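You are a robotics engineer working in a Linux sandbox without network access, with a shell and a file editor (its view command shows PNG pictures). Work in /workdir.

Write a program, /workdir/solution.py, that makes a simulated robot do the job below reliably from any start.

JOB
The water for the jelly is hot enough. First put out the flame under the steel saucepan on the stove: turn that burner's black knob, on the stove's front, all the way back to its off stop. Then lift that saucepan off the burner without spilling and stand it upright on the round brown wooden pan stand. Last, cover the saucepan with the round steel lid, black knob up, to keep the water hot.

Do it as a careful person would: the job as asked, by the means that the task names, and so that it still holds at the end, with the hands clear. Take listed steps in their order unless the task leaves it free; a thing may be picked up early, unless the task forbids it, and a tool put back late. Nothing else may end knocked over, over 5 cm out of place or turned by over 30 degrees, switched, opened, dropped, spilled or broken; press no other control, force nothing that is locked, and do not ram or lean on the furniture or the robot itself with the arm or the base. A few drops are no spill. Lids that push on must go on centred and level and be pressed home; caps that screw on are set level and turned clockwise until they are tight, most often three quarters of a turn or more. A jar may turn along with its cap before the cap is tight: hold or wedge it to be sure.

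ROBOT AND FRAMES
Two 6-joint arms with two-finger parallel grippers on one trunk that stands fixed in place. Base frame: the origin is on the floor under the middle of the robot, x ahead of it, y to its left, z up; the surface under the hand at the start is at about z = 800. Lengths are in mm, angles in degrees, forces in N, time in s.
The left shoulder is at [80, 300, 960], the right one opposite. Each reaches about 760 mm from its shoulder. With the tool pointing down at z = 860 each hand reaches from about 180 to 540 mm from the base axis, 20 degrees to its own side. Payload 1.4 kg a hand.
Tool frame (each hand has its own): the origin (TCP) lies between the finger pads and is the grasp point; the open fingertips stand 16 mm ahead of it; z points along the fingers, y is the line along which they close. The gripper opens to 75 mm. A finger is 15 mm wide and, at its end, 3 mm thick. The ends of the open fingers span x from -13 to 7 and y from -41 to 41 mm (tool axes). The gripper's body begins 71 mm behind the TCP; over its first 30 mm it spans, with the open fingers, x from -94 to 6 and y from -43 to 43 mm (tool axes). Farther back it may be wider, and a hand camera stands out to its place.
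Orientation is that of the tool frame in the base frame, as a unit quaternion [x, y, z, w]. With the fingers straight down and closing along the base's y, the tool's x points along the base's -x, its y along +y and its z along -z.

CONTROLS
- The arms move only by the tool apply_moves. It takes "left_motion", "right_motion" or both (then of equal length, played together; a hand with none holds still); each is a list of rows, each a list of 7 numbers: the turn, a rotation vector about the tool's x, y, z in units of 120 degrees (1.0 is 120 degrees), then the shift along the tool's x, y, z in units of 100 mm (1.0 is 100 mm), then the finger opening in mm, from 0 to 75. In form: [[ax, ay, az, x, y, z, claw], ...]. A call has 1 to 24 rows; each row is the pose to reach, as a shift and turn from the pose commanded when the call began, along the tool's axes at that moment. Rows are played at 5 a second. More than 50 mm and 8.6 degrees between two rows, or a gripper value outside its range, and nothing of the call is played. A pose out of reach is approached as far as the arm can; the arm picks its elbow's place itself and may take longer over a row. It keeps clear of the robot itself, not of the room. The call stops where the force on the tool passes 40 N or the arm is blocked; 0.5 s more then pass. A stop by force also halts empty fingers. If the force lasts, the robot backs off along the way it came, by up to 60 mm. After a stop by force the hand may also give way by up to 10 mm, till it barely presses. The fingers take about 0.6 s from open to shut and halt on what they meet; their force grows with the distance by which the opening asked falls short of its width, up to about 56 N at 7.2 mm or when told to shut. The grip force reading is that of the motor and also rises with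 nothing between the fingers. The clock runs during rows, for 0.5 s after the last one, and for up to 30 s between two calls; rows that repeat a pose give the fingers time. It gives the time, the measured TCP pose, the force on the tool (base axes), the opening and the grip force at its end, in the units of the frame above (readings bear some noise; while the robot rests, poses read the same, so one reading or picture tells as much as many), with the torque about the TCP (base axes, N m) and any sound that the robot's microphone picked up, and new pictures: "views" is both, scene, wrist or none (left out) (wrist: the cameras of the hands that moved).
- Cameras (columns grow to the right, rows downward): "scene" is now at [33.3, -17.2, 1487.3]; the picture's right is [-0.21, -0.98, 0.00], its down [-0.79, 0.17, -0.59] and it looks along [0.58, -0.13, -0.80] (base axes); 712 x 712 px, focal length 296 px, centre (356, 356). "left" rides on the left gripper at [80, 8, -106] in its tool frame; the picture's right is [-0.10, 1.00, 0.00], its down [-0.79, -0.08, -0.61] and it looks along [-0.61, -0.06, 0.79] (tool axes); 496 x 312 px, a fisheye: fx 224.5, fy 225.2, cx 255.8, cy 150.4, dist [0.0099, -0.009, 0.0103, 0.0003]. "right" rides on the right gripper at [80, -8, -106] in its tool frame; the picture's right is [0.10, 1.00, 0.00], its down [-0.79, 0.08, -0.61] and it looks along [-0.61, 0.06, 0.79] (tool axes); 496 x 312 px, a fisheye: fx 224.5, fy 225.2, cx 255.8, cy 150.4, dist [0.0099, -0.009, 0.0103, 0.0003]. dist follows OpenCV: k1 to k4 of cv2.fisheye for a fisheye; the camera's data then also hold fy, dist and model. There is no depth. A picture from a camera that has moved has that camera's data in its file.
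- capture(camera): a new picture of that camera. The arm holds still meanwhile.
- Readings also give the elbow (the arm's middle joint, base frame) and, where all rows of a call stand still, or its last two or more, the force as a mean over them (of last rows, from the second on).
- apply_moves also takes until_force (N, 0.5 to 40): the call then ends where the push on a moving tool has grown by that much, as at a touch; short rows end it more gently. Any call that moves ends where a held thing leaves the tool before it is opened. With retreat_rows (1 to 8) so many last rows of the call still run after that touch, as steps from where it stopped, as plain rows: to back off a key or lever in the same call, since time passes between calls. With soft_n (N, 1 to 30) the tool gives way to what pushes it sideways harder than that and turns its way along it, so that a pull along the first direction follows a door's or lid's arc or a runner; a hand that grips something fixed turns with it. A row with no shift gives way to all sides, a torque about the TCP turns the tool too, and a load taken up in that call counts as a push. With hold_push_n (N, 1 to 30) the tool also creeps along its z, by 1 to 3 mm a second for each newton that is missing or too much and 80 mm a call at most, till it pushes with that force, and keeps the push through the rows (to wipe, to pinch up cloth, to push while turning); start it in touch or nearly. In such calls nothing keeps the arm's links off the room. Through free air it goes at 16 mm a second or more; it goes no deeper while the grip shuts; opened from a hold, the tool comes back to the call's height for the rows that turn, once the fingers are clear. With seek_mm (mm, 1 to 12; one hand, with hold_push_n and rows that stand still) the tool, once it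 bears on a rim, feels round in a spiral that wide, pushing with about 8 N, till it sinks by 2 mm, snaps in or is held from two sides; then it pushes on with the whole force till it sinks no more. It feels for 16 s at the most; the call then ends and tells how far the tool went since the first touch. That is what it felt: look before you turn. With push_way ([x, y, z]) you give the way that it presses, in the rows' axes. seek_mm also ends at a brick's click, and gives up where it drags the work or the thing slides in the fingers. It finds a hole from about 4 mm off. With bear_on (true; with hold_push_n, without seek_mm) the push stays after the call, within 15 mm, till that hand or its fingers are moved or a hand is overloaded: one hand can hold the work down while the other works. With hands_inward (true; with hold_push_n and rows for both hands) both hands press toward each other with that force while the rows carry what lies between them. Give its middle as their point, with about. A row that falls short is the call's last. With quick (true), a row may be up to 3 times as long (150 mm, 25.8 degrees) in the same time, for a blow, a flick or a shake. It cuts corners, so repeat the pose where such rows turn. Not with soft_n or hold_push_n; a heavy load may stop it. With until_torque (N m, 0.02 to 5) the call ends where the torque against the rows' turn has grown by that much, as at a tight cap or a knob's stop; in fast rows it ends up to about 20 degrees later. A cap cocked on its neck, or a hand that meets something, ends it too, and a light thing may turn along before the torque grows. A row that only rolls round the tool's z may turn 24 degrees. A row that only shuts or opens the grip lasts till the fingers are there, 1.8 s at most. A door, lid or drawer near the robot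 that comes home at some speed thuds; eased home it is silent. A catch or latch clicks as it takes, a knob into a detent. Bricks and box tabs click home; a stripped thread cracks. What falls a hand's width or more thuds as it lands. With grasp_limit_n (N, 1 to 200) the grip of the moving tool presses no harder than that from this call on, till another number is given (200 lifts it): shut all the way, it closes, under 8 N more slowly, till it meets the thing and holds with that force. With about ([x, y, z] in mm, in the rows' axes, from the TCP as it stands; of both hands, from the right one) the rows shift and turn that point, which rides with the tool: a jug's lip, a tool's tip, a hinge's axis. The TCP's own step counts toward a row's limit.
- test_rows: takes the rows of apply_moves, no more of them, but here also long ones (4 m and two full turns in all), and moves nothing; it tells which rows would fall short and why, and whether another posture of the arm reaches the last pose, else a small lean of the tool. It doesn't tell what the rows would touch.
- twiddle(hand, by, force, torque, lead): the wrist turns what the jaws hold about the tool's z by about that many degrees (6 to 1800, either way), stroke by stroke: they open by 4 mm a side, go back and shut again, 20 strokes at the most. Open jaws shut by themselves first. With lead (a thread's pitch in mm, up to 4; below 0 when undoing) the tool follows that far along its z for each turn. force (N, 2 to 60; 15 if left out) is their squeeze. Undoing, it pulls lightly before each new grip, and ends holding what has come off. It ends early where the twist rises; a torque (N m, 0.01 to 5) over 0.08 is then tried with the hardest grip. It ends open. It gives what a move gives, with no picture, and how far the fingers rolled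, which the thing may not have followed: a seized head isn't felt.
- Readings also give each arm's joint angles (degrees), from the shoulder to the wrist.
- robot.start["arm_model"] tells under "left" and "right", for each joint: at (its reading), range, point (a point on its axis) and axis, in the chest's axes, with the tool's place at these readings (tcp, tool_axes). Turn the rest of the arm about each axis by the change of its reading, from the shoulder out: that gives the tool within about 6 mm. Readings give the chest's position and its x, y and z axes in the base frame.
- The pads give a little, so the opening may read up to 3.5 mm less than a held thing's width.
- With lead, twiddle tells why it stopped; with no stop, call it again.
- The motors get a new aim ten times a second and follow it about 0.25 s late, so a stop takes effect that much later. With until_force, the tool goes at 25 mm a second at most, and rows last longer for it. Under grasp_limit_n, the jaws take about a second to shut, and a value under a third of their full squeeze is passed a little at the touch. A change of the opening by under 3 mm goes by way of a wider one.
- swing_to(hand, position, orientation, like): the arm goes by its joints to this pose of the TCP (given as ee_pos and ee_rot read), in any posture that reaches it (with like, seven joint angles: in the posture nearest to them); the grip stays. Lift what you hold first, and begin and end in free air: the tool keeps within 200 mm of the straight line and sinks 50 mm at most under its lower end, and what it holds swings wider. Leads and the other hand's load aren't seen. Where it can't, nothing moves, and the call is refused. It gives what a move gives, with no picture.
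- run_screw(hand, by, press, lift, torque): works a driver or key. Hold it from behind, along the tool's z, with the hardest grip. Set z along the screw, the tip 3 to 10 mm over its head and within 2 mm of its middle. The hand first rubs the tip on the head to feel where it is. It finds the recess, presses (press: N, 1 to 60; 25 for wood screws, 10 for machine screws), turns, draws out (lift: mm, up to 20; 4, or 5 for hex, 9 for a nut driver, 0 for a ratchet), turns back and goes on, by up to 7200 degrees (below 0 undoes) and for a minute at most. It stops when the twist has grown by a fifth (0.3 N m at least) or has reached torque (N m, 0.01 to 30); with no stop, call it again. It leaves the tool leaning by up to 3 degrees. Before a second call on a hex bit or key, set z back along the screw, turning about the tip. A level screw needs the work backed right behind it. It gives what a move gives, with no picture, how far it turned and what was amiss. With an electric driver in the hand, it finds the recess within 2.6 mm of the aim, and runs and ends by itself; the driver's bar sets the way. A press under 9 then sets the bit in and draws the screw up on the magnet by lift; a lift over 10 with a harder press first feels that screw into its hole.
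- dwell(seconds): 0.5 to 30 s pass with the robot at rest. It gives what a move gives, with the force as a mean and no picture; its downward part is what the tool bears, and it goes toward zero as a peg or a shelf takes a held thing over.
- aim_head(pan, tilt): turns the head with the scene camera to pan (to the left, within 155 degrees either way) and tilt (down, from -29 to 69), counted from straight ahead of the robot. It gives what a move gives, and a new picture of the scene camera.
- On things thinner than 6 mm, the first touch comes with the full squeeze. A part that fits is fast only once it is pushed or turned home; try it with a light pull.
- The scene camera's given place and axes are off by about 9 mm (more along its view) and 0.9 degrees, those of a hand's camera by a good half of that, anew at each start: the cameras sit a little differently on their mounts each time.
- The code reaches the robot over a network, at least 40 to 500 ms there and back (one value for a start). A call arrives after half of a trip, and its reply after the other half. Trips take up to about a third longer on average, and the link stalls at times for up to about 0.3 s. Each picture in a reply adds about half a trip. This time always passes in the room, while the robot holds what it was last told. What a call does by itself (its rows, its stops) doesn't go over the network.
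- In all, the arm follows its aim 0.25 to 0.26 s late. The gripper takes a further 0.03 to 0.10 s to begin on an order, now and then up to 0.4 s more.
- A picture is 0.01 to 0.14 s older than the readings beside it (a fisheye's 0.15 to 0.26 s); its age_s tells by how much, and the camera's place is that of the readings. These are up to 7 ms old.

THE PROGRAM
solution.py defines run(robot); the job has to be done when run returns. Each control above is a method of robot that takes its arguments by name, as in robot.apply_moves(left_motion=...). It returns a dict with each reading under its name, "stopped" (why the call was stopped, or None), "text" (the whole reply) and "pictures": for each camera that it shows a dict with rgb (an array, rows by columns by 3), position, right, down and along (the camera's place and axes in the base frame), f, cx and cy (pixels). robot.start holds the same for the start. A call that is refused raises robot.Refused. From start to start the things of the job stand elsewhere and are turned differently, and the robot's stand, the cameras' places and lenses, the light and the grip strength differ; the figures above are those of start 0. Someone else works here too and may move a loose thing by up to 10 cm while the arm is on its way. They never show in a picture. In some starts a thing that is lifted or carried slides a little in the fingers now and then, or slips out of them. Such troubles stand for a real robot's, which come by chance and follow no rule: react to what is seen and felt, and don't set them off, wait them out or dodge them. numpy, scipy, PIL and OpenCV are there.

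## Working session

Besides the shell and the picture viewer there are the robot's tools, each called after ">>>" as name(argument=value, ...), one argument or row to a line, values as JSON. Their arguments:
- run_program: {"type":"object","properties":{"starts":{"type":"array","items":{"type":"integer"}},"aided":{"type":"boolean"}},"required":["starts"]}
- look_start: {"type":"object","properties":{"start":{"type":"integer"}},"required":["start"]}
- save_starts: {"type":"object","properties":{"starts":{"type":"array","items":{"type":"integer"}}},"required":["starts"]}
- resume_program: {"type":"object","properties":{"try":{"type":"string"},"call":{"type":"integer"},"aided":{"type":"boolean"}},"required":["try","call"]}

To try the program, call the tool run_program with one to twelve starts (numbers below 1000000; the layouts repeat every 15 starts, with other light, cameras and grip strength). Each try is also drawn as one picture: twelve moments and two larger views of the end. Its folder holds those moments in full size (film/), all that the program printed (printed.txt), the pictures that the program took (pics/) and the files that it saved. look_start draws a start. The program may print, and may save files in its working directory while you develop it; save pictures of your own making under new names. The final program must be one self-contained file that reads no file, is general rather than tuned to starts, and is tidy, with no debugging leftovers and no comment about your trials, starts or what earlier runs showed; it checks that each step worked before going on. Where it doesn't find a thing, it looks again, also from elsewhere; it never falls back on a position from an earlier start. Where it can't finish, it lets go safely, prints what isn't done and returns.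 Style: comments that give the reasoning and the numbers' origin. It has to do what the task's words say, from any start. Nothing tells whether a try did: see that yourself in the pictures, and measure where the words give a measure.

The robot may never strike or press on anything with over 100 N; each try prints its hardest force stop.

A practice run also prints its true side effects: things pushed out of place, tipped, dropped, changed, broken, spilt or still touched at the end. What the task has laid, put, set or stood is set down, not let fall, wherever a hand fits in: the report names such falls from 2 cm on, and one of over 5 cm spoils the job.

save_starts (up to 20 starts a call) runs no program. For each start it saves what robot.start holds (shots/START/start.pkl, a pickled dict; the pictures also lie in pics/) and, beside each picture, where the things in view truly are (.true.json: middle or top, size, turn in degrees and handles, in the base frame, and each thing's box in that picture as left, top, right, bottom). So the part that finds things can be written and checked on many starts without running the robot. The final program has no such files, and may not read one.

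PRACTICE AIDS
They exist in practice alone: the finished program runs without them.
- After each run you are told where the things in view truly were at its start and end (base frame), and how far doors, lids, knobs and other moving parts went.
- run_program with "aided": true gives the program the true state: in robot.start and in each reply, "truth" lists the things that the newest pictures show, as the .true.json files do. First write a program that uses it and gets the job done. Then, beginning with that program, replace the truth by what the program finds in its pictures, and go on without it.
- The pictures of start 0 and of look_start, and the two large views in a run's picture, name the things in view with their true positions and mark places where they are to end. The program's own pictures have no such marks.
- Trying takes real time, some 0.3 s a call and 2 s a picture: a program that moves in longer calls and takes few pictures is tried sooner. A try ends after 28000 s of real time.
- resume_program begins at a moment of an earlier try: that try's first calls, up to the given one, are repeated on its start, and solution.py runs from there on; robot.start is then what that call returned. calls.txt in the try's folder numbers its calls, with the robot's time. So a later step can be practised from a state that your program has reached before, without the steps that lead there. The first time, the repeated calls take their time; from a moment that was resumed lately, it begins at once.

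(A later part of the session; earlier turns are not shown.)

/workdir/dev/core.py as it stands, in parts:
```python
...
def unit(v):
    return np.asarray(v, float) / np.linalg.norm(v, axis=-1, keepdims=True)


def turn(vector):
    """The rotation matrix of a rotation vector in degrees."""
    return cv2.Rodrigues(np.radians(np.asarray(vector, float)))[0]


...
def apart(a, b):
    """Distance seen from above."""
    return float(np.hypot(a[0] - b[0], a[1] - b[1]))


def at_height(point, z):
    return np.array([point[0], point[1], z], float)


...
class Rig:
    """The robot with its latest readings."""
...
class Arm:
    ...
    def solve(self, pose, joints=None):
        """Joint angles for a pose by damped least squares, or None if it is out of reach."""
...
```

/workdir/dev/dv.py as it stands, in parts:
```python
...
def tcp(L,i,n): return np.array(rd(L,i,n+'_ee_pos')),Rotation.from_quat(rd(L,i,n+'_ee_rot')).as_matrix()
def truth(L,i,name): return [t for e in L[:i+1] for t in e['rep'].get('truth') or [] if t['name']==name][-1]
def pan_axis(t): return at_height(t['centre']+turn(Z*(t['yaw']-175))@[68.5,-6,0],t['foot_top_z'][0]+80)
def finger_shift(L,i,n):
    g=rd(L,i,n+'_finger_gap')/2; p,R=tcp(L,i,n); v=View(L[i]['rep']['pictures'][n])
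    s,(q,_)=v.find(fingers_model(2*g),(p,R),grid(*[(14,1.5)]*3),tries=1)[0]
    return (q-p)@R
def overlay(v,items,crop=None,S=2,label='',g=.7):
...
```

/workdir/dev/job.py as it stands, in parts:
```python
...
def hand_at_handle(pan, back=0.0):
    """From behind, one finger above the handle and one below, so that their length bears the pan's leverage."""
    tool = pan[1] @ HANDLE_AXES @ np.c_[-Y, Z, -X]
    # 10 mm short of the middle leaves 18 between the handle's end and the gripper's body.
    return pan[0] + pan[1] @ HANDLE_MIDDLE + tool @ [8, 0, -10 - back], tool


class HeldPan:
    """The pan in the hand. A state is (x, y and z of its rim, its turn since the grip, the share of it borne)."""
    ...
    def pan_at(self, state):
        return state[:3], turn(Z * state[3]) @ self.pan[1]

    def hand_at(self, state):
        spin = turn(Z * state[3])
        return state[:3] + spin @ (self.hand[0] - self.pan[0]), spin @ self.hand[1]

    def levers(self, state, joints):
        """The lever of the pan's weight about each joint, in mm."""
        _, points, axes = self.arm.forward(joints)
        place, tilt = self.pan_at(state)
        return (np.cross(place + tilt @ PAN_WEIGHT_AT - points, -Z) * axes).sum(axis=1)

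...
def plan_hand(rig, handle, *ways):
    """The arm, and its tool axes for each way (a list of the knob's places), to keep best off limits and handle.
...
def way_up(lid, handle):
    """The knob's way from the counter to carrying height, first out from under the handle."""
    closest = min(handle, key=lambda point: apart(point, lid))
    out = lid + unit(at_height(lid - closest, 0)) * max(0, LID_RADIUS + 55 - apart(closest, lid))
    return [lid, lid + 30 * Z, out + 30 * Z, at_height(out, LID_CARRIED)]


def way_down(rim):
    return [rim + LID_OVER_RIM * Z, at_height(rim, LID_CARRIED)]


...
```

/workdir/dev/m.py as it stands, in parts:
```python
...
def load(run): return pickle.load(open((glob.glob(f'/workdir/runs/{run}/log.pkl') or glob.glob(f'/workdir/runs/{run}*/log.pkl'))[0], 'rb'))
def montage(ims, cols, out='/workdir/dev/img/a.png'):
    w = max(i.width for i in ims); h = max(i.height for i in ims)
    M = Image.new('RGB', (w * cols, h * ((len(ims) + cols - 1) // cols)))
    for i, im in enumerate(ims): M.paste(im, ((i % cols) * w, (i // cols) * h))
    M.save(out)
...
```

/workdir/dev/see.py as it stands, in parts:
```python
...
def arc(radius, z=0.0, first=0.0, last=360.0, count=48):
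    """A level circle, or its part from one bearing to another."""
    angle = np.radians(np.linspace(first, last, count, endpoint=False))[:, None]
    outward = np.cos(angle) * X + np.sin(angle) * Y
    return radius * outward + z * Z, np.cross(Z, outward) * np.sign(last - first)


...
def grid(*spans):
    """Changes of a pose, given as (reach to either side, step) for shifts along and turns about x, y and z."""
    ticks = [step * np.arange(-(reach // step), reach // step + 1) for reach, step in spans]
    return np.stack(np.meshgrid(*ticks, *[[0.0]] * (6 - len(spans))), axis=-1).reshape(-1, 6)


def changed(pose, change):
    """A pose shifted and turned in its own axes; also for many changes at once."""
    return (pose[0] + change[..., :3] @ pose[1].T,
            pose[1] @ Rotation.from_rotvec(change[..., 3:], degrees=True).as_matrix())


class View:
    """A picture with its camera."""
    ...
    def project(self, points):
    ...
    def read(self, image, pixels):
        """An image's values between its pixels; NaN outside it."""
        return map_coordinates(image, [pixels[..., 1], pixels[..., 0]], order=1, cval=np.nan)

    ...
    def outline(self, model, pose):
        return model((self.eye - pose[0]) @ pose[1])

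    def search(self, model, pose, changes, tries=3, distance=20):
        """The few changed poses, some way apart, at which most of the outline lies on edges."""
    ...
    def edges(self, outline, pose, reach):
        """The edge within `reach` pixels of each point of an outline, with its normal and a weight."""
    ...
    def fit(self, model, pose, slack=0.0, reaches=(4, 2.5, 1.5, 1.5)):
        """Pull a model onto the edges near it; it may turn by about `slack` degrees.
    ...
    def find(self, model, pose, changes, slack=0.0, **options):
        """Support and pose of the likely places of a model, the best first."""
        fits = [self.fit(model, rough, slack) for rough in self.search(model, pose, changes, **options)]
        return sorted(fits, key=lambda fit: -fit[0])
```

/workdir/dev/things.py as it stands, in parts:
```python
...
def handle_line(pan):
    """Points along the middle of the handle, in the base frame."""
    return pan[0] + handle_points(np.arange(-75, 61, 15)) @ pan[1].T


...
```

View /workdir/dev/img/a.png

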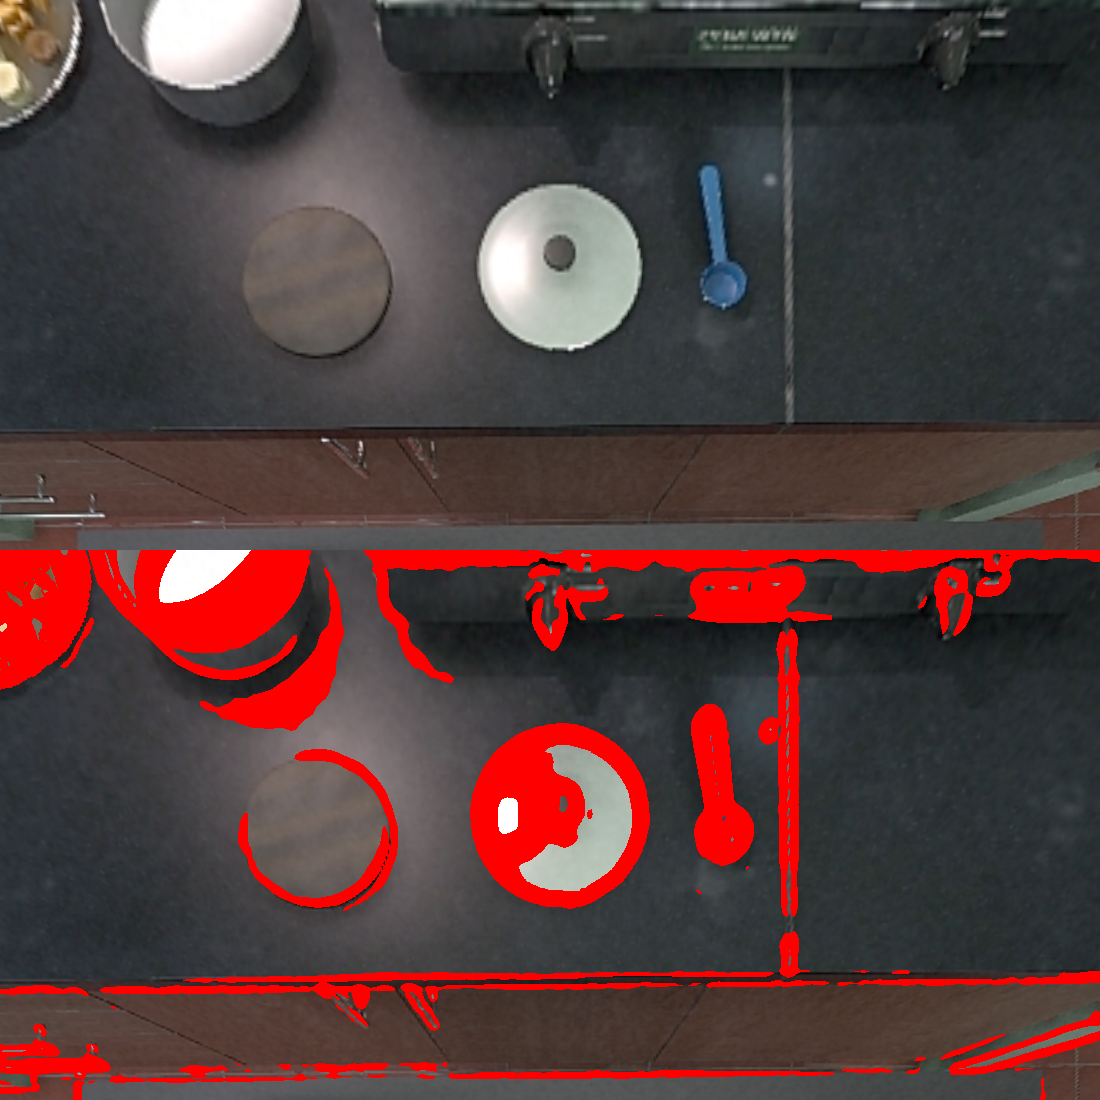

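```bash
cd /workdir/dev; cat > t24.py <<'E'
exec(open('dv.py').read()); exec(open('job.py').read())
import json
TRUTH={}; note=lambda *a:None
class R0:
    def __init__(s,st): s.start=st
for n in map(int,sys.argv[1:]):
    st=pickle.load(open(f'../shots/{n}/start.pkl','rb')); rig=Rig(R0(st)); t0=time.time()
    T={t['name']:t for f in ('scene','left','right') for t in json.load(open(f'../shots/{n}/pics/000_{f}.true.json'))['things']}
    lid=at_height(T['saucepan lid']['centre'],828); S=at_height(T['wooden pan stand']['centre'],893); pan=pan_axis(T['steel saucepan']),turn(Z*177.3)
    print(n,'pan',pan[0][:2],'stand',S[:2],'lid',lid[:2],{k[:8]:np.array(t['centre'][:2]).astype(int).tolist() for k,t in T.items() if k not in('steel saucepan','wooden pan stand','saucepan lid') and 'knob' not in k})
    for arm in rig.arms:
        plan=HeldPan(arm,pan,hand_at_handle(pan)); j0=arm.solve(plan.hand); out=[]
        if j0 is None: print('  ',arm.side,'no grasp'); continue
        print('  ',arm.side,'grasp room',round(arm.room(plan.hand)),'lever',round(abs(plan.levers(plan.state,j0)[3:]).max()),end=' | ')
        for t in range(-130,131,10):
            s=np.r_[S,t,1]; j=arm.solve(plan.hand_at(s),j0)
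            if j is None: continue
            room=min((j-arm.low).min(),(arm.high-j).min()); lev=abs(plan.levers(s,j)[3:]).max()
            h=handle_line(plan.pan_at(s)); r=plan_hand(rig,h,way_up(lid,h),way_down(S))[0] if lev<260 else np.nan
            print(f'{t}: L{lev:.0f} r{room:.0f} d{min(apart(p,lid) for p in h):.0f} P{r:.0f}',end='; ')
        print()
E
python3 t24.py 3 5 7 9
```

```text
3 pan [765.5  50. ] stand [418. 345.] lid [464. 108.] {'blue mea': [444, -144], 'round ca': [645, 365], 'banana s': [596, 569], 'tea towe': [448, -638], 'spoilt b': [634, 540], 'drip tra': [757, -301], 'burner h': [757, -301], 'pan supp': [757, -301], 'mango cu': [654, 561]}
   left grasp room 37 lever 316 | 30: L288 r9 d232 Pnan; 40: L307 r12 d216 Pnan; 50: L252 r15 d195 P18; 60: L195 r4 d167 P9; 
   right grasp room 15 lever 322 | 30: L291 r11 d232 Pnan; 40: L345 r18 d216 Pnan; 50: L379 r23 d195 Pnan; 60: L386 r28 d167 Pnan; 70: L363 r32 d134 Pnan; 80: L317 r37 d98 Pnan; 90: L257 r42 d63 P-11; 100: L192 r31 d36 P-24; 
5 pan [715.5  50. ] stand [424.  79.] lid [ 346. -119.] {'blue mea': [394, -315], 'round ca': [595, 365], 'drip tra': [707, -301], 'burner h': [707, -301], 'pan supp': [707, -301], 'banana s': [546, 569], 'spoilt b': [584, 540], 'mango cu': [632, 541]}
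   left grasp room 38 lever 301 | -10: L168 r6 d215 P20; 0: L237 r17 d202 P20; 10: L310 r12 d187 Pnan; 20: L281 r13 d166 Pnan; 
   right grasp room 13 lever 308 | 20: L266 r7 d166 Pnan; 30: L342 r11 d140 Pnan; 40: L385 r6 d110 Pnan; 50: L369 r8 d77 Pnan; 60: L306 r14 d41 Pnan; 70: L227 r25 d6 P-47; 80: L164 r24 d33 P-20; 90: L249 r16 d69 P11; 100: L313 r12 d103 Pnan; 
7 pan [765.5   0. ] stand [409. 231.] lid [422.  -4.] {'blue mea': [444, -154], 'round ca': [645, 315], 'banana s': [623, 545], 'mango cu': [658, 540], 'drip tra': [757, -351], 'burner h': [757, -351]}
   left grasp room 38 lever 298 | 10: L289 r7 d242 Pnan; 20: L307 r12 d229 Pnan; 30: L253 r15 d215 P20; 40: L197 r6 d195 P17; 
   right grasp room 17 lever 337 | 20: L228 r0 d229 P20; 30: L298 r12 d215 Pnan; 40: L355 r19 d195 Pnan; 50: L385 r23 d169 Pnan; 60: L377 r23 d138 Pnan; 70: L335 r28 d103 Pnan; 80: L272 r38 d67 Pnan; 90: L203 r33 d35 P-28; 100: L182 r22 d31 P-20; 110: L267 r15 d61 Pnan; 
9 pan [765.5   0. ] stand [456. 198.] lid [405.  12.] {'blue mea': [401, -232], 'round ca': [645, 315], 'banana s': [627, 543], 'spoilt b': [634, 490], 'mango cu': [658, 540], 'drip tra': [757, -351], 'burner h': [757, -351]}
   left grasp room 38 lever 298 | 10: L198 r9 d178 P20; 20: L290 r13 d162 Pnan; 30: L304 r12 d142 Pnan; 40: L241 r10 d117 P-1; 
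   right grasp room 17 lever 337 | 20: L266 r7 d162 Pnan; 30: L331 r16 d142 Pnan; 40: L375 r22 d117 Pnan; 50: L386 r23 d89 Pnan; 60: L359 r26 d58 Pnan; 70: L304 r33 d25 Pnan; 80: L237 r39 d9 P-41; 90: L167 r27 d43 P-9; 100: L224 r18 d74 P13; 
```

```bash
cd /workdir/dev; cat > t25.py <<'E'
exec(open('dv.py').read())
import os
for run in sorted(os.listdir('../runs'))[-9:]:
    L=load(run)
    print(run,[(i,e['who'].split('>')[-2:][0],list(e['rep']['pictures'])[0][0]) for i,e in enumerate(L) if e['rep'].get('pictures') and 'cover' in e['who']])
E
python3 t25.py
```

```text
012_start10 []
012_start13 []
013_start11 []
013_start2 []
013_start4 []
013_start5 []
013_start9 []
014_start0 [(73, 'cover_pan', 's'), (75, 'see_level', 'r'), (77, 'see_level', 'r'), (80, 'see_level', 'r'), (83, 'see_level', 'r'), (86, 'see_level', 'r'), (89, 'see_level', 'r'), (91, 'see_level', 'r')]
014_start7 [(73, 'cover_pan', 's'), (75, 'see_level', 'r'), (78, 'see_level', 'r'), (82, 'see_level', 'r'), (85, 'see_level', 'r'), (88, 'see_level', 'r'), (90, 'see_level', 'r'), (92, 'see_level', 'r'), (95, 'cover_pan', 'r'), (97, 'lay_lid', 'r'), (101, 'lay_lid', 'r'), (109, 'cover_pan', 's')]
```

```bash
cd /workdir/dev; rm -f img/a.png; python3 m.py 2 1.3 1 014_start0:75,80 014_start7:78,82
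```

```text
(no output)
```

View /workdir/dev/img/a.png

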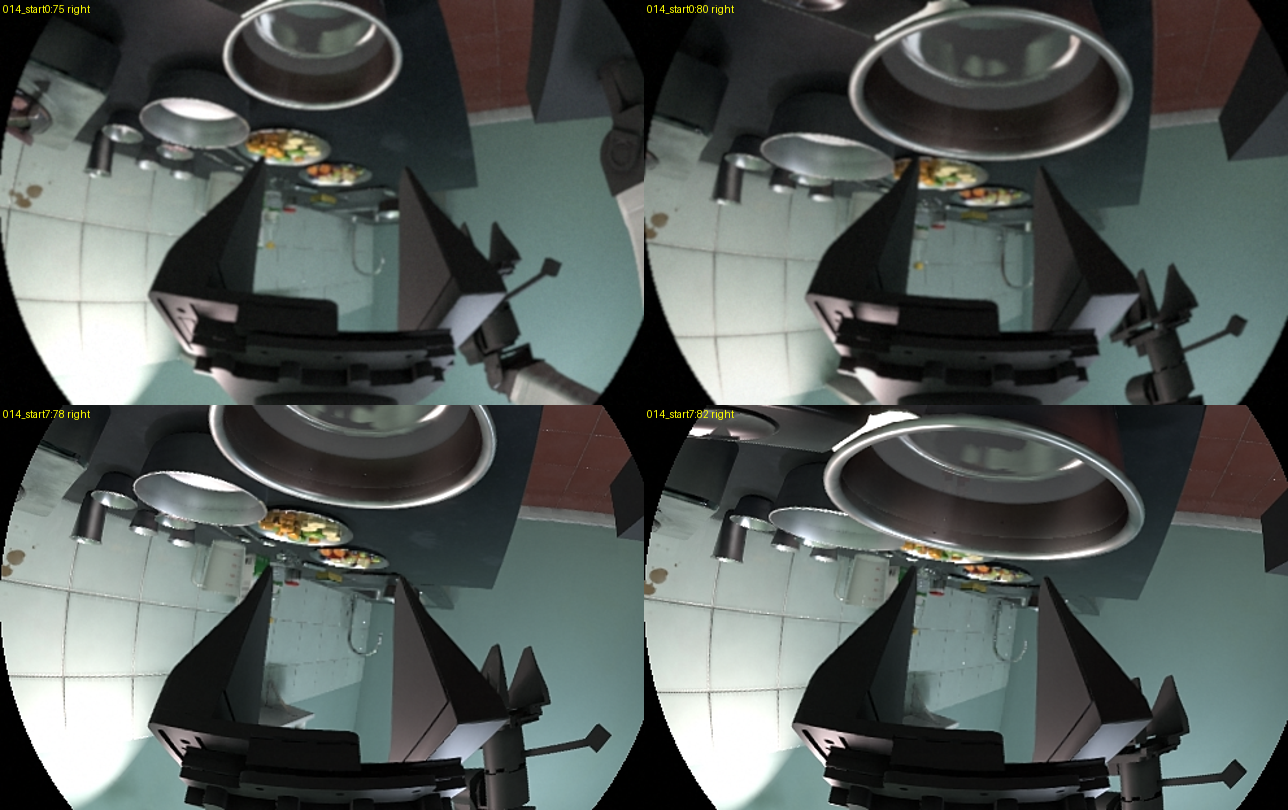

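```bash
cd /workdir/dev; cat > t26.py <<'E'
exec(open('dv.py').read())
TRUTH={}; note=lambda *a:None
def mk(R,r):
    def rim_model(eye):
        points, tangents = arc(R, -r)
        across = r * unit(np.cross(points - eye, tangents))
        return [("bright", points + across, tangents), ("bright", points - across, -tangents)]
    return rim_model
ims=[]
for R,r in (71.5,1.2),(71.5,1.6),(71.5,2),(71.5,2.4):
  print(R,r)
  for run,idx in ('014_start0',(75,77,80)),('014_start7',(75,78,82)):
    L=load(run); e=finger_shift(L,7,'right')
    for i in idx:
        v=View(L[i]['rep']['pictures']['right'],tcp(L,i,'right')[1]@e); g=pan_axis(truth(L,i,'steel saucepan'))
        t0=time.time()
        f=v.find(mk(R,r),(g+[7,-9,3],UPRIGHT),grid((60,4),(60,4),(30,10)),slack=6)
        print('  ',run,i,[round(x[0],2) for x in f],f[0][1][0]-g,f[0][1][1][:,2]*57,round(time.time()-t0,1))
        if r==2: ims.append(overlay(v,[(mk(R,r),f[0][1])],(100,0,420,160),2))
montage(ims,2)
E
rm -f img/a.png; python3 t26.py
```

```text
71.5 1.2
   014_start0 75 [0.77, 0.54, 0.49] [10.8 -3.6  7. ] [-2.9  2.5 56.9] 0.2
   014_start0 77 [0.67, 0.42, 0.39] [12.4  0.5  5. ] [-0.4  1.4 57. ] 0.2
   014_start0 80 [0.79, 0.5, 0.48] [6.7 1.1 4.3] [-2.7  1.3 56.9] 0.2
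   014_start7 75 [0.76, 0.5, 0.45] [-8.8  0.4 13. ] [ 2.2 -2.1 56.9] 0.2
   014_start7 78 [0.55, 0.54, 0.4] [-12.7   0.2  11.9] [ 1.6 -2.8 56.9] 0.2
   014_start7 82 [0.52, 0.42, 0.37] [ -9.  -23.8  23.6] [ 0.5  0.8 57. ] 0.2
71.5 1.6
   014_start0 75 [0.77, 0.59, 0.5] [  2.6 -16.8  17.2] [-1.4  0.  57. ] 0.2
   014_start0 77 [0.73, 0.54, 0.54] [ 8.6 -2.8  7.6] [-1.6  1.6 57. ] 0.2
   014_start0 80 [0.87, 0.57, 0.46] [6.1 0.5 5. ] [-2.5  1.2 56.9] 0.2
   014_start7 75 [0.52, 0.43, 0.27] [-8.7  7.  15.5] [ 2.3  1.  56.9] 0.2
   014_start7 78 [0.69, 0.56, 0.42] [-11.2   1.   11.1] [ 1.7 -3.5 56.9] 0.2
   014_start7 82 [0.64, 0.55, 0.36] [-11.1  11.6  11.8] [ 0.4 -2.1 57. ] 0.2
71.5 2
   014_start0 75 [0.93, 0.66, 0.12] [10.3 -4.2  8. ] [-2.5  1.9 56.9] 0.2
   014_start0 77 [0.73, 0.7, 0.61] [ 9.4 -1.1  6.5] [-1.7  1.6 56.9] 0.2
   014_start0 80 [0.73, 0.54, 0.48] [10.1  2.8  5. ] [-0.8  1.3 57. ] 0.2
   014_start7 75 [0.84, 0.6, 0.55] [-7.2  3.1 11.5] [ 1.9 -3.3 56.9] 0.2
   014_start7 78 [0.67, 0.54, 0.39] [-11.2   0.8  11.2] [ 1.8 -3.8 56.8] 0.2
   014_start7 82 [0.61, 0.53, 0.35] [-11.6   5.4  13.1] [ 0.7 -2.5 56.9] 0.2
71.5 2.4
   014_start0 75 [0.91, 0.75, 0.66] [10.7 -4.   7.8] [-2.5  1.3 56.9] 0.2
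   014_start0 77 [0.74, 0.67, 0.6] [ 8.2 -2.8  7.1] [-2.  1. 57.] 0.2
   014_start0 80 [0.69, 0.6, 0.54] [12.3  4.4  4.6] [-0.2  1.1 57. ] 0.2
   014_start7 75 [0.83, 0.82, 0.57] [-7.1  3.1 12. ] [ 2.  -3.1 56.9] 0.2
   014_start7 78 [0.62, 0.55, 0.4] [-10.    3.1  11.2] [ 2.3 -3.1 56.9] 0.2
   014_start7 82 [0.58, 0.44, 0.33] [-9.1 11.4 13.3] [ 0.9 -1.3 57. ] 0.2
```

View /workdir/dev/img/a.png

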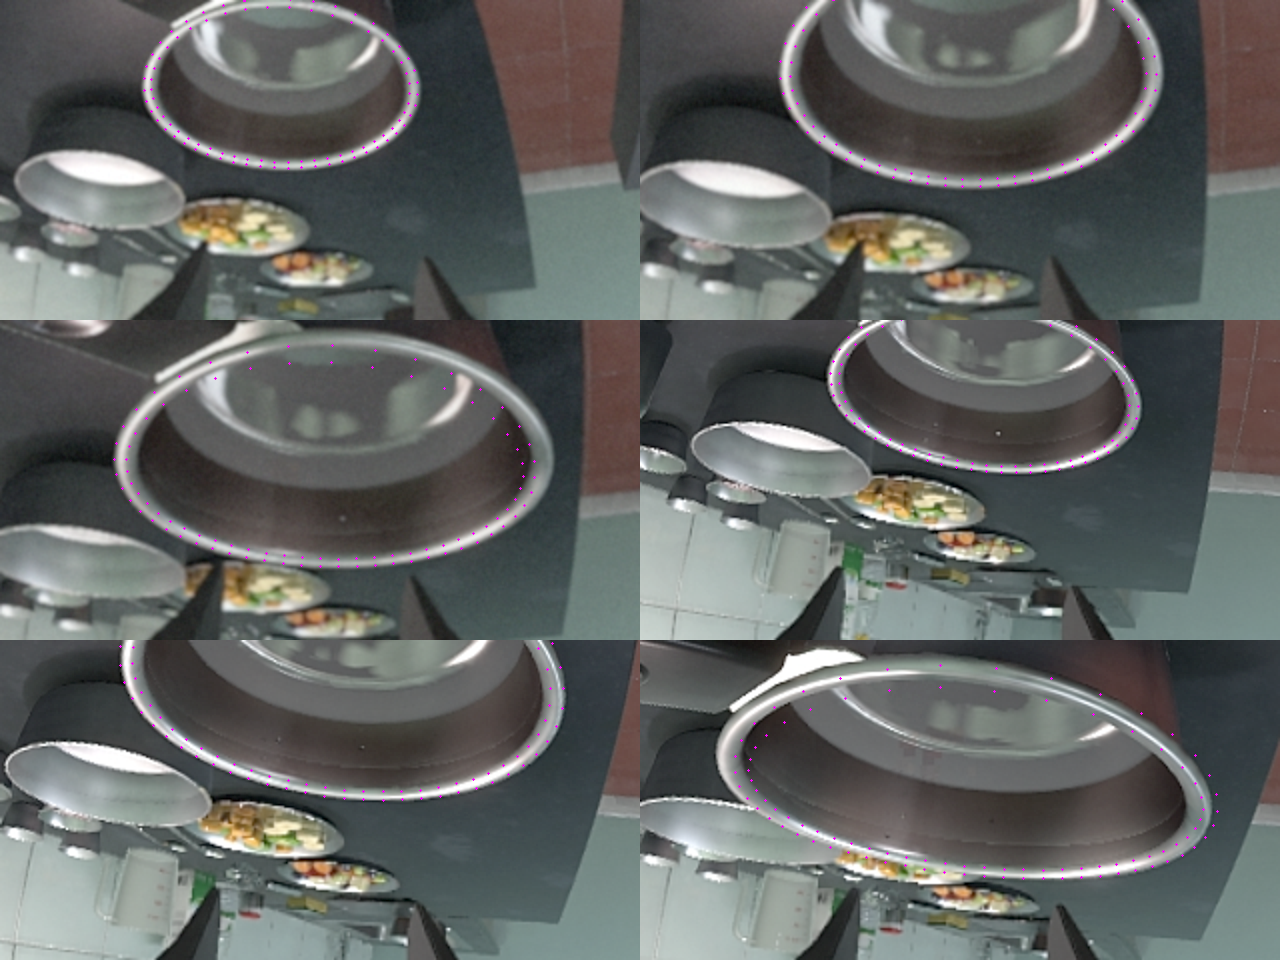

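```bash
cd /workdir/dev; cat > t26.py <<'E'
exec(open('dv.py').read())
TRUTH={}; note=lambda *a:None
def mk(R,r):
    def rim_model(eye):
        points, tangents = arc(R, -r)
        across = r * unit(np.cross(points - eye, tangents))
        return [("bright", points + across, tangents), ("bright", points - across, -tangents)]
    return rim_model
ims=[]
rng=np.random.default_rng(0)
for mode,R,r in (0,71.5,1.9),(1,71.5,1.9),(1,71.5,1.7),(1,71.5,2.1):
  print(mode,R,r); M=mk(R,r)
  for run,idx in ('014_start0',(75,77,80)),('014_start7',(75,78,82)):
    L=load(run); e=finger_shift(L,7,'right')
    for i in idx:
        v=View(L[i]['rep']['pictures']['right'],tcp(L,i,'right')[1]@e); g=pan_axis(truth(L,i,'steel saucepan'))
        t0=time.time(); res=[]
        for k in range(6):
            guess=(g+rng.uniform(-20,20,3),UPRIGHT)
            if mode==0: f=sorted([v.fit(M,p,6,(12,8,5,3,2,1.5)) for p in v.search(M,guess,grid((60,4),(60,4),(30,5)))],key=lambda f:-f[0])
            else: f=sorted([v.fit(M,next(v.search(M,p,grid((8,2),(8,2),(6,2),(4,2),(4,2)))),6,(8,5,3,2,1.5)) for p in v.search(M,guess,grid((60,4),(60,4),(30,5)))],key=lambda f:-f[0])
            res.append(np.r_[f[0][0]*100,f[0][1][0]-g,f[0][1][1][:2,2]*57])
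        print('  ',run,i,np.mean(res,0),np.ptp(res,axis=0),round((time.time()-t0)/6,1))
E
python3 t26.py
```

```text
0 71.5 1.9
   014_start0 75 [92.4  9.4 -5.1  8.9 -2.6  2. ] [2.4 3.2 3.9 3.6 0.2 0.2] 0.4
   014_start0 77 [72.9  7.6 -3.2  7.5 -2.3  1.4] [11.5  3.2  4.7  2.1  1.2  1.2] 0.4
   014_start0 80 [87.7  5.7  0.1  5.4 -2.3  1.1] [1.2 0.4 0.1 0.1 0.1 0.1] 0.4
   014_start7 75 [75.6 -8.9 -1.1 13.   1.9 -3.4] [33.5  5.5 11.1  1.6  1.1  3. ] 0.4
   014_start7 78 [64.8 -9.3  2.1 10.7  2.5 -3.6] [1.  0.6 0.4 0.3 0.1 0.1] 0.3
   014_start7 82 [66.6 -6.1 13.4 11.6  1.6 -2.3] [24.4 13.4 52.   5.5  1.2  5.6] 0.4
1 71.5 1.9
   014_start0 75 [91.8  9.8 -4.6  8.4 -2.6  2. ] [1.1 1.9 2.3 2.1 0.1 0.1] 1.0
   014_start0 77 [75.   6.1 -5.1  9.1 -2.5  1.5] [9.4 2.4 3.5 2.9 0.5 0.5] 1.0
   014_start0 80 [87.3  5.6  0.1  5.3 -2.4  1.1] [1.  0.3 0.3 0.3 0.1 0.1] 1.0
   014_start7 75 [84.9 -7.6  1.5 12.4  2.1 -2.9] [1.  0.7 1.8 1.4 0.2 0.5] 0.9
   014_start7 78 [65.4 -9.5  1.9 10.8  2.4 -3.7] [5.1 2.1 1.6 0.5 0.7 0.2] 0.9
   014_start7 82 [77.5 -7.9  4.7 12.   1.6 -3.6] [23.3  3.  14.8  1.5  2.2  2.1] 1.0
1 71.5 1.7
   014_start0 75 [93.  10.  -4.2  8.1 -2.5  2.3] [1.5 0.3 0.4 0.4 0.1 0.1] 1.1
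   014_start0 77 [71.4  8.  -3.5  9.3 -1.5  2.4] [31.9  7.8  2.9  9.1  6.9  4.3] 1.0
   014_start0 80 [89.   4.6 -0.8  6.1 -2.4  1.6] [19.3  4.9  3.2  1.7  1.1  0.7] 1.2
   014_start7 75 [84.9 -8.   0.7 12.8  2.1 -2.7] [2.1 1.5 2.9 1.8 0.1 0.1] 1.1
   014_start7 78 [ 67.7 -10.4   1.4  11.1   2.1  -3.5] [5.1 2.3 1.6 1.4 0.8 0.8] 1.1
   014_start7 82 [78.3 -7.8  4.2 12.   1.6 -3.4] [23.1  4.1 15.5  1.6  2.4  2.2] 1.1
1 71.5 2.1
   014_start0 75 [91.8  8.1 -7.  10.6 -2.6  1.7] [ 1.1  8.3 10.8  9.9  0.1  0.3] 1.1
   014_start0 77 [74.6  7.5 -3.   7.4 -2.4  1.3] [12.5  2.4  4.6  2.6  0.3  0.7] 1.1
   014_start0 80 [87.9  5.7  0.1  5.5 -2.3  1.1] [1.1 0.1 0.1 0.1 0.  0.1] 1.1
   014_start7 75 [83.9 -7.3  1.9 12.2  2.1 -3.1] [1.  0.3 1.5 0.9 0.3 0.3] 1.1
   014_start7 78 [64.7 -9.8  3.8 10.7  2.  -3.2] [4.1 0.9 4.2 0.6 1.  1. ] 1.1
   014_start7 82 [70.2 -8.1  1.8 12.7  2.  -3.7] [24.   3.  19.7  2.   2.8  2.5] 1.1
```

```bash
cd /workdir/dev; cat > t26.py <<'E'
exec(open('dv.py').read())
TRUTH={}; note=lambda *a:None
def mk(R,r):
    def rim_model(eye):
        points, tangents = arc(R, -r)
        across = r * unit(np.cross(points - eye, tangents))
        return [("bright", points + across, tangents), ("bright", points - across, -tangents)]
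    return rim_model
def fit(self, model, pose, slack=0.0, reaches=(4, 2.5, 1.5, 1.5)):
        spread = np.r_[30, 30, 30, np.ones(3) * slack]
        def misfit(numbers):
            place, axes = changed(pose, numbers * spread)
            return ((self.project(place + points @ axes.T) - pixels) * normals).sum(axis=1)
        numbers, fitted = np.zeros(6), pose
        for reach in reaches:
            points, pixels, normals, weight = self.edges(self.outline(model, fitted), fitted, reach)
            numbers = least_squares(lambda numbers: np.r_[weight * misfit(numbers), 0.5 * numbers],
                                    numbers, loss="cauchy", f_scale=max(.7,reach/3), max_nfev=NF).x
            fitted = changed(pose, numbers * spread)
        return float(np.mean(weight * (abs(misfit(numbers)) < 1))), fitted
View.fit=fit
rng=np.random.default_rng(0)
for NF,RE,r in (15,(12,8,5,3,2,1.5),1.9),(15,(12,12,8,6,4,3,2,2,2),1.9),(50,(12,12,8,6,4,3,2,2,2),1.9),(15,(16,16,12,8,6,4,3,2,2,2),1.9):
  print(NF,RE); M=mk(71.5,r)
  for run,idx in ('014_start0',(75,77,80)),('014_start7',(75,78,82)):
    L=load(run); e=finger_shift(L,7,'right')
    for i in idx:
        v=View(L[i]['rep']['pictures']['right'],tcp(L,i,'right')[1]@e); g=pan_axis(truth(L,i,'steel saucepan'))
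        t0=time.time(); res=[]
        for k in range(6):
            guess=(g+rng.uniform(-20,20,3),UPRIGHT)
            f=sorted([v.fit(M,p,6,RE) for p in v.search(M,guess,grid((60,4),(60,4),(30,5)))],key=lambda f:-f[0])
            res.append(np.r_[f[0][0]*100,f[0][1][0]-g,f[0][1][1][:2,2]*57])
        print('  ',run,i,np.mean(res,0),np.ptp(res,axis=0),round((time.time()-t0)/6,1))
E
python3 t26.py
```

```text
15 (12, 8, 5, 3, 2, 1.5)
   014_start0 75 [ 70.5   3.1 -14.4  15.3  -2.5   1.4] [65.8 20.5 30.4 23.   3.2  4.5] 0.4
   014_start0 77 [ 62.5   4.8 -10.6   8.9  -2.7  -1. ] [37.6  8.8 29.8  6.7  1.4  9.5] 0.4
   014_start0 80 [87.6  5.5  0.   5.5 -2.4  1.2] [1.  0.5 0.3 0.2 0.1 0.2] 0.4
   014_start7 75 [84.9 -7.7  1.2 12.6  2.2 -2.8] [1.1 0.2 0.3 0.2 0.1 0. ] 0.4
   014_start7 78 [ 66.1 -10.3   1.4  11.    2.1  -3.7] [5.1 1.9 1.3 0.4 0.7 0.3] 0.4
   014_start7 82 [68.6 -8.9 -3.4 14.5  1.6 -3. ] [39.8  6.1 19.   8.4  2.1  2.3] 0.4
15 (12, 12, 8, 6, 4, 3, 2, 2, 2)
   014_start0 75 [ 67.2   3.  -15.7  13.4  -3.2  -0.6] [52.1 20.4 30.6 14.7  2.7  6.7] 0.4
   014_start0 77 [66.   6.2 -6.1  7.4 -2.8  0.1] [29.   4.2 12.   1.5  0.9  4.9] 0.4
   014_start0 80 [83.9  5.6  0.1  5.4 -2.3  1.1] [1.  0.1 0.1 0.1 0.  0. ] 0.4
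   014_start7 75 [83.9 -7.7  1.  12.7  2.2 -2.8] [2.1 0.8 1.4 1.  0.1 0.1] 0.4
   014_start7 78 [63.9 -9.9  1.6 10.8  2.2 -3.8] [1.  2.1 1.7 0.4 0.7 0.3] 0.4
   014_start7 82 [70.9 -7.5 -3.7 15.   1.9 -2.6] [28.2  0.3 26.4 13.4  2.   5.7] 0.5
50 (12, 12, 8, 6, 4, 3, 2, 2, 2)
   014_start0 75 [ 18.6 -38.9 -61.2  57.5   1.    3.6] [26.2 22.9 35.6 51.6 27.   8.1] 0.4
   014_start0 77 [ 33.1 -14.9 -36.7  20.8  -5.8  -3.3] [24.8 33.6 15.7 28.3 17.3 12.7] 0.5
   014_start0 80 [84.7  5.6  0.1  5.4 -2.4  1.1] [1. 0. 0. 0. 0. 0.] 0.5
   014_start7 75 [67.7 -8.8 -5.2 15.8  1.7 -2.7] [35.7  3.1 28.5 21.   1.5  8.6] 0.5
   014_start7 78 [63.7 -9.5  1.9 10.7  2.3 -3.7] [1.  2.  1.7 0.3 0.7 0.3] 0.5
   014_start7 82 [ 53.4 -11.4 -11.9  16.1   0.6  -3.5] [43.3 22.2 29.2 14.4  5.9  9.1] 0.5
15 (16, 16, 12, 8, 6, 4, 3, 2, 2, 2)
   014_start0 75 [ 60.9   3.  -14.6  11.2  -4.2  -1.5] [55.4 20.2 24.3 10.3  4.8  7.5] 0.5
   014_start0 77 [ 56.3   3.2 -13.3   9.1  -3.2  -2.1] [41.3  9.6 28.   6.   2.  10.1] 0.5
   014_start0 80 [83.9  5.6  0.1  5.4 -2.3  1.2] [1.1 0.1 0.1 0.1 0.  0. ] 0.5
   014_start7 75 [80.  -7.9  0.6 12.6  2.1 -3.1] [23.8  1.6  3.9  0.5  0.4  1.7] 0.5
   014_start7 78 [63.5 -9.2  2.1 10.7  2.4 -3.7] [0.  0.  0.1 0.  0.  0. ] 0.4
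   014_start7 82 [ 61.9 -13.2  -6.3  13.    1.1  -4.5] [48.5 31.1 36.   2.1  6.3  4.4] 0.5
```

```bash
cd /workdir/dev; cat > t27.py <<'E'
exec(open('t26.py').read().split('rng=')[0])
L=load('014_start0'); e=finger_shift(L,7,'right'); i=75; M=mk(71.5,1.9); NF=50
v=View(L[i]['rep']['pictures']['right'],tcp(L,i,'right')[1]@e); g=pan_axis(truth(L,i,'steel saucepan'))
p=next(v.search(M,(g+[3,-9,2],UPRIGHT),grid((60,4),(60,4),(30,5)))); print(p[0]-g)
ims=[overlay(v,[(M,p)],(150,0,350,110),3)]
for RE in (12,),(12,12),(12,12,8):
    f=v.fit(M,p,6,RE); print(f[0],f[1][0]-g,f[1][1][:2,2]*57); ims.append(overlay(v,[(M,f[1])],(150,0,350,110),3))
pts,px,nm,w=v.edges(v.outline(M,p),p,12); d=ImageDraw.Draw(ims[0])
for q,ww in zip((px+.5-[150,0])*3,w):
    if ww>.3: d.ellipse([q[0]-2,q[1]-2,q[0]+2,q[1]+2],outline='lime')
montage(ims,2)
E
rm -f img/a.png; python3 t27.py
```

```text
Traceback (most recent call last):
  File "/workdir/dev/t27.py", line 2, in <module>
    L=load('014_start0'); e=finger_shift(L,7,'right'); i=75; M=mk(71.5,1.9); NF=50
                            ~~~~~~~~~~~~^^^^^^^^^^^^^
  File "<string>", line 11, in finger_shift
  File "<string>", line 153, in find
  File "<string>", line 18, in fit
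NameError: name 'NF' is not defined
```

View /workdir/dev/img/a.png

```text
The path /workdir/dev/img/a.png does not exist. Please provide a valid path.
```

```bash
cd /workdir/dev; sed -i '2s/^/NF=50;/' t27.py; rm -f img/a.png; python3 t27.py
```

```text
[11. -5.  7.]
0.781204879283905 [ -9.9 -30.9  31.9] [-2.5 -0.5]
0.4651617705821991 [-37.6 -72.9  61.5] [-5.4 -1. ]
0.07012549787759781 [-38.5 -67.9  67.2] [-8.2  4.5]
```

View /workdir/dev/img/a.png

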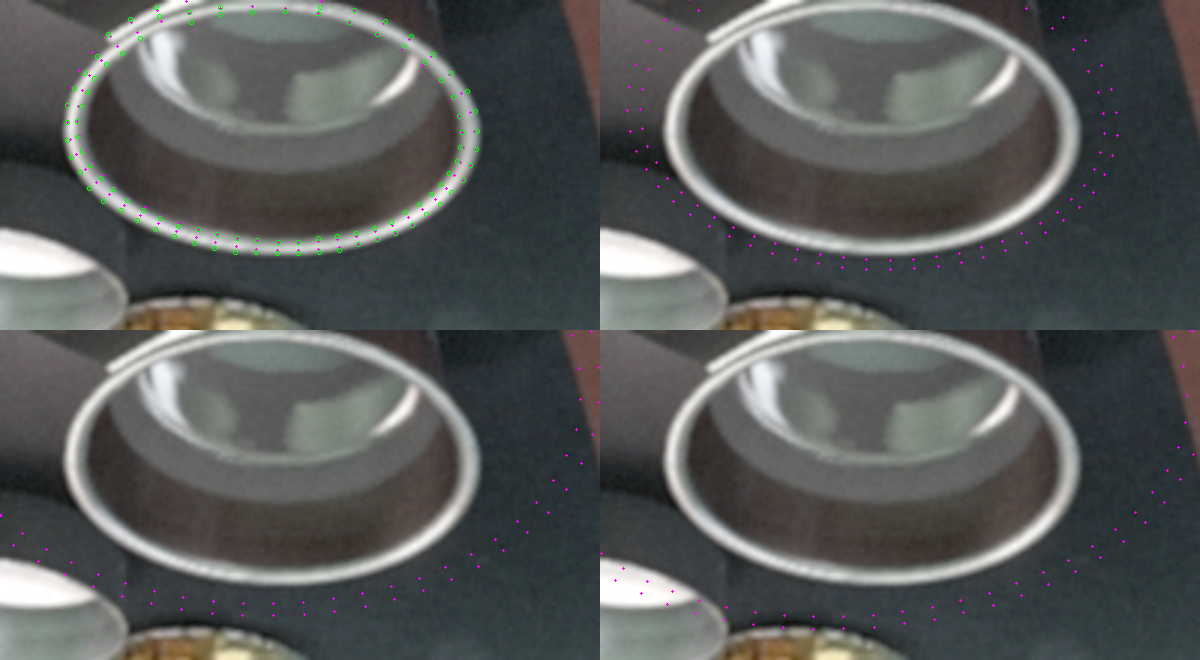

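```bash
cd /workdir/dev; python3 - <<'E'
s=open('t26.py').read()
s=s.replace("v.fit(M,p,6,RE)","v.fit(M,p,(6,6,0),RE)").replace("(15,(12,8,5,3,2,1.5),1.9),(15,(12,12,8,6,4,3,2,2,2),1.9),(50,(12,12,8,6,4,3,2,2,2),1.9),(15,(16,16,12,8,6,4,3,2,2,2),1.9)","(15,(4,2.5,1.5,1.5),1.9),(15,(12,8,5,3,2,1.5),1.9),(15,(12,12,8,6,4,3,2,2),2.1),(15,(8,8,5,3,2,2),2.1)")
open('t26.py','w').write(s)
E
python3 t26.py
```

```text
15 (4, 2.5, 1.5, 1.5)
   014_start0 75 [92.7 10.4 -3.9  7.8 -2.6  2. ] [0.  0.  0.  0.1 0.  0. ] 0.3
   014_start0 77 [75.7  8.4 -2.1  6.6 -2.2  1.4] [9.4 0.8 2.3 0.2 0.3 1.1] 0.3
   014_start0 80 [77.9  7.2 -0.2  5.3 -1.6  0.7] [18.8  4.1  5.6  0.7  1.4  1.5] 0.3
   014_start7 75 [84.2 -7.7  1.7 12.4  2.  -2.9] [6.3 1.4 3.4 2.2 0.4 0.9] 0.3
   014_start7 78 [62.3 -9.7  6.2 10.   1.7 -2.8] [4.2 1.  5.3 1.  1.  1.3] 0.3
   014_start7 82 [64.3 -1.9 32.8  9.7  1.1 -0.3] [25.2 16.3 53.   5.   1.7  4.9] 0.3
15 (12, 8, 5, 3, 2, 1.5)
   014_start0 75 [92.7 10.3 -3.9  7.8 -2.6  2.1] [0. 0. 0. 0. 0. 0.] 0.3
   014_start0 77 [78.1  8.2 -1.8  6.6 -2.3  1.6] [0.  0.3 0.2 0.1 0.2 0. ] 0.3
   014_start0 80 [87.3  5.5  0.1  5.4 -2.4  1.2] [1.  0.2 0.1 0.1 0.  0.1] 0.3
   014_start7 75 [85.4 -7.5  1.4 12.4  2.2 -2.8] [0. 0. 0. 0. 0. 0.] 0.3
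   014_start7 78 [64.6 -9.4  2.  10.7  2.4 -3.7] [0. 0. 0. 0. 0. 0.] 0.3
   014_start7 82 [64.3 -4.5 18.7 11.4  1.6 -1.4] [21.6 20.1 30.1  2.3  4.3  4.4] 0.3
15 (12, 12, 8, 6, 4, 3, 2, 2)
   014_start0 75 [91.7 10.4 -3.8  7.9 -2.6  1.9] [0.1 0.1 0.  0.1 0.  0. ] 0.3
   014_start0 77 [75.3  8.2 -1.9  6.7 -2.2  1.4] [2.1 0.2 0.1 0.1 0.1 0.1] 0.3
   014_start0 80 [81.4  5.8  0.   5.4 -2.2  1. ] [2.1 0.3 0.3 0.1 0.1 0.1] 0.3
   014_start7 75 [82.5 -7.3  1.7 12.4  2.2 -3. ] [1.  0.  0.1 0.1 0.  0. ] 0.3
   014_start7 78 [61.8 -9.6  1.9 11.   2.4 -3.6] [1.  0.1 0.3 0.1 0.1 0.2] 0.3
   014_start7 82 [64.2 -4.8 16.1 11.6  1.8 -1.8] [17.3  9.9 44.5  3.8  1.1  5. ] 0.4
15 (8, 8, 5, 3, 2, 2)
   014_start0 75 [91.8 10.4 -3.8  7.8 -2.6  1.9] [0.1 0.  0.1 0.  0.  0. ] 0.3
   014_start0 77 [75.3  8.2 -2.   6.7 -2.2  1.4] [2.1 0.1 0.3 0.1 0.1 0.3] 0.3
   014_start0 80 [79.9  5.7 -0.1  5.5 -2.2  1. ] [2.1 0.  0.  0.  0.  0. ] 0.3
   014_start7 75 [82.6 -7.3  1.7 12.3  2.2 -3. ] [1.  0.1 0.7 0.5 0.2 0.2] 0.3
   014_start7 78 [61.6 -9.6  1.9 11.   2.4 -3.6] [2.1 0.1 0.4 0.  0.1 0.1] 0.3
   014_start7 82 [63.5 -5.6 16.8 11.4  1.4 -1.9] [17.9 11.3 45.9  4.1  1.2  5.2] 0.3
```

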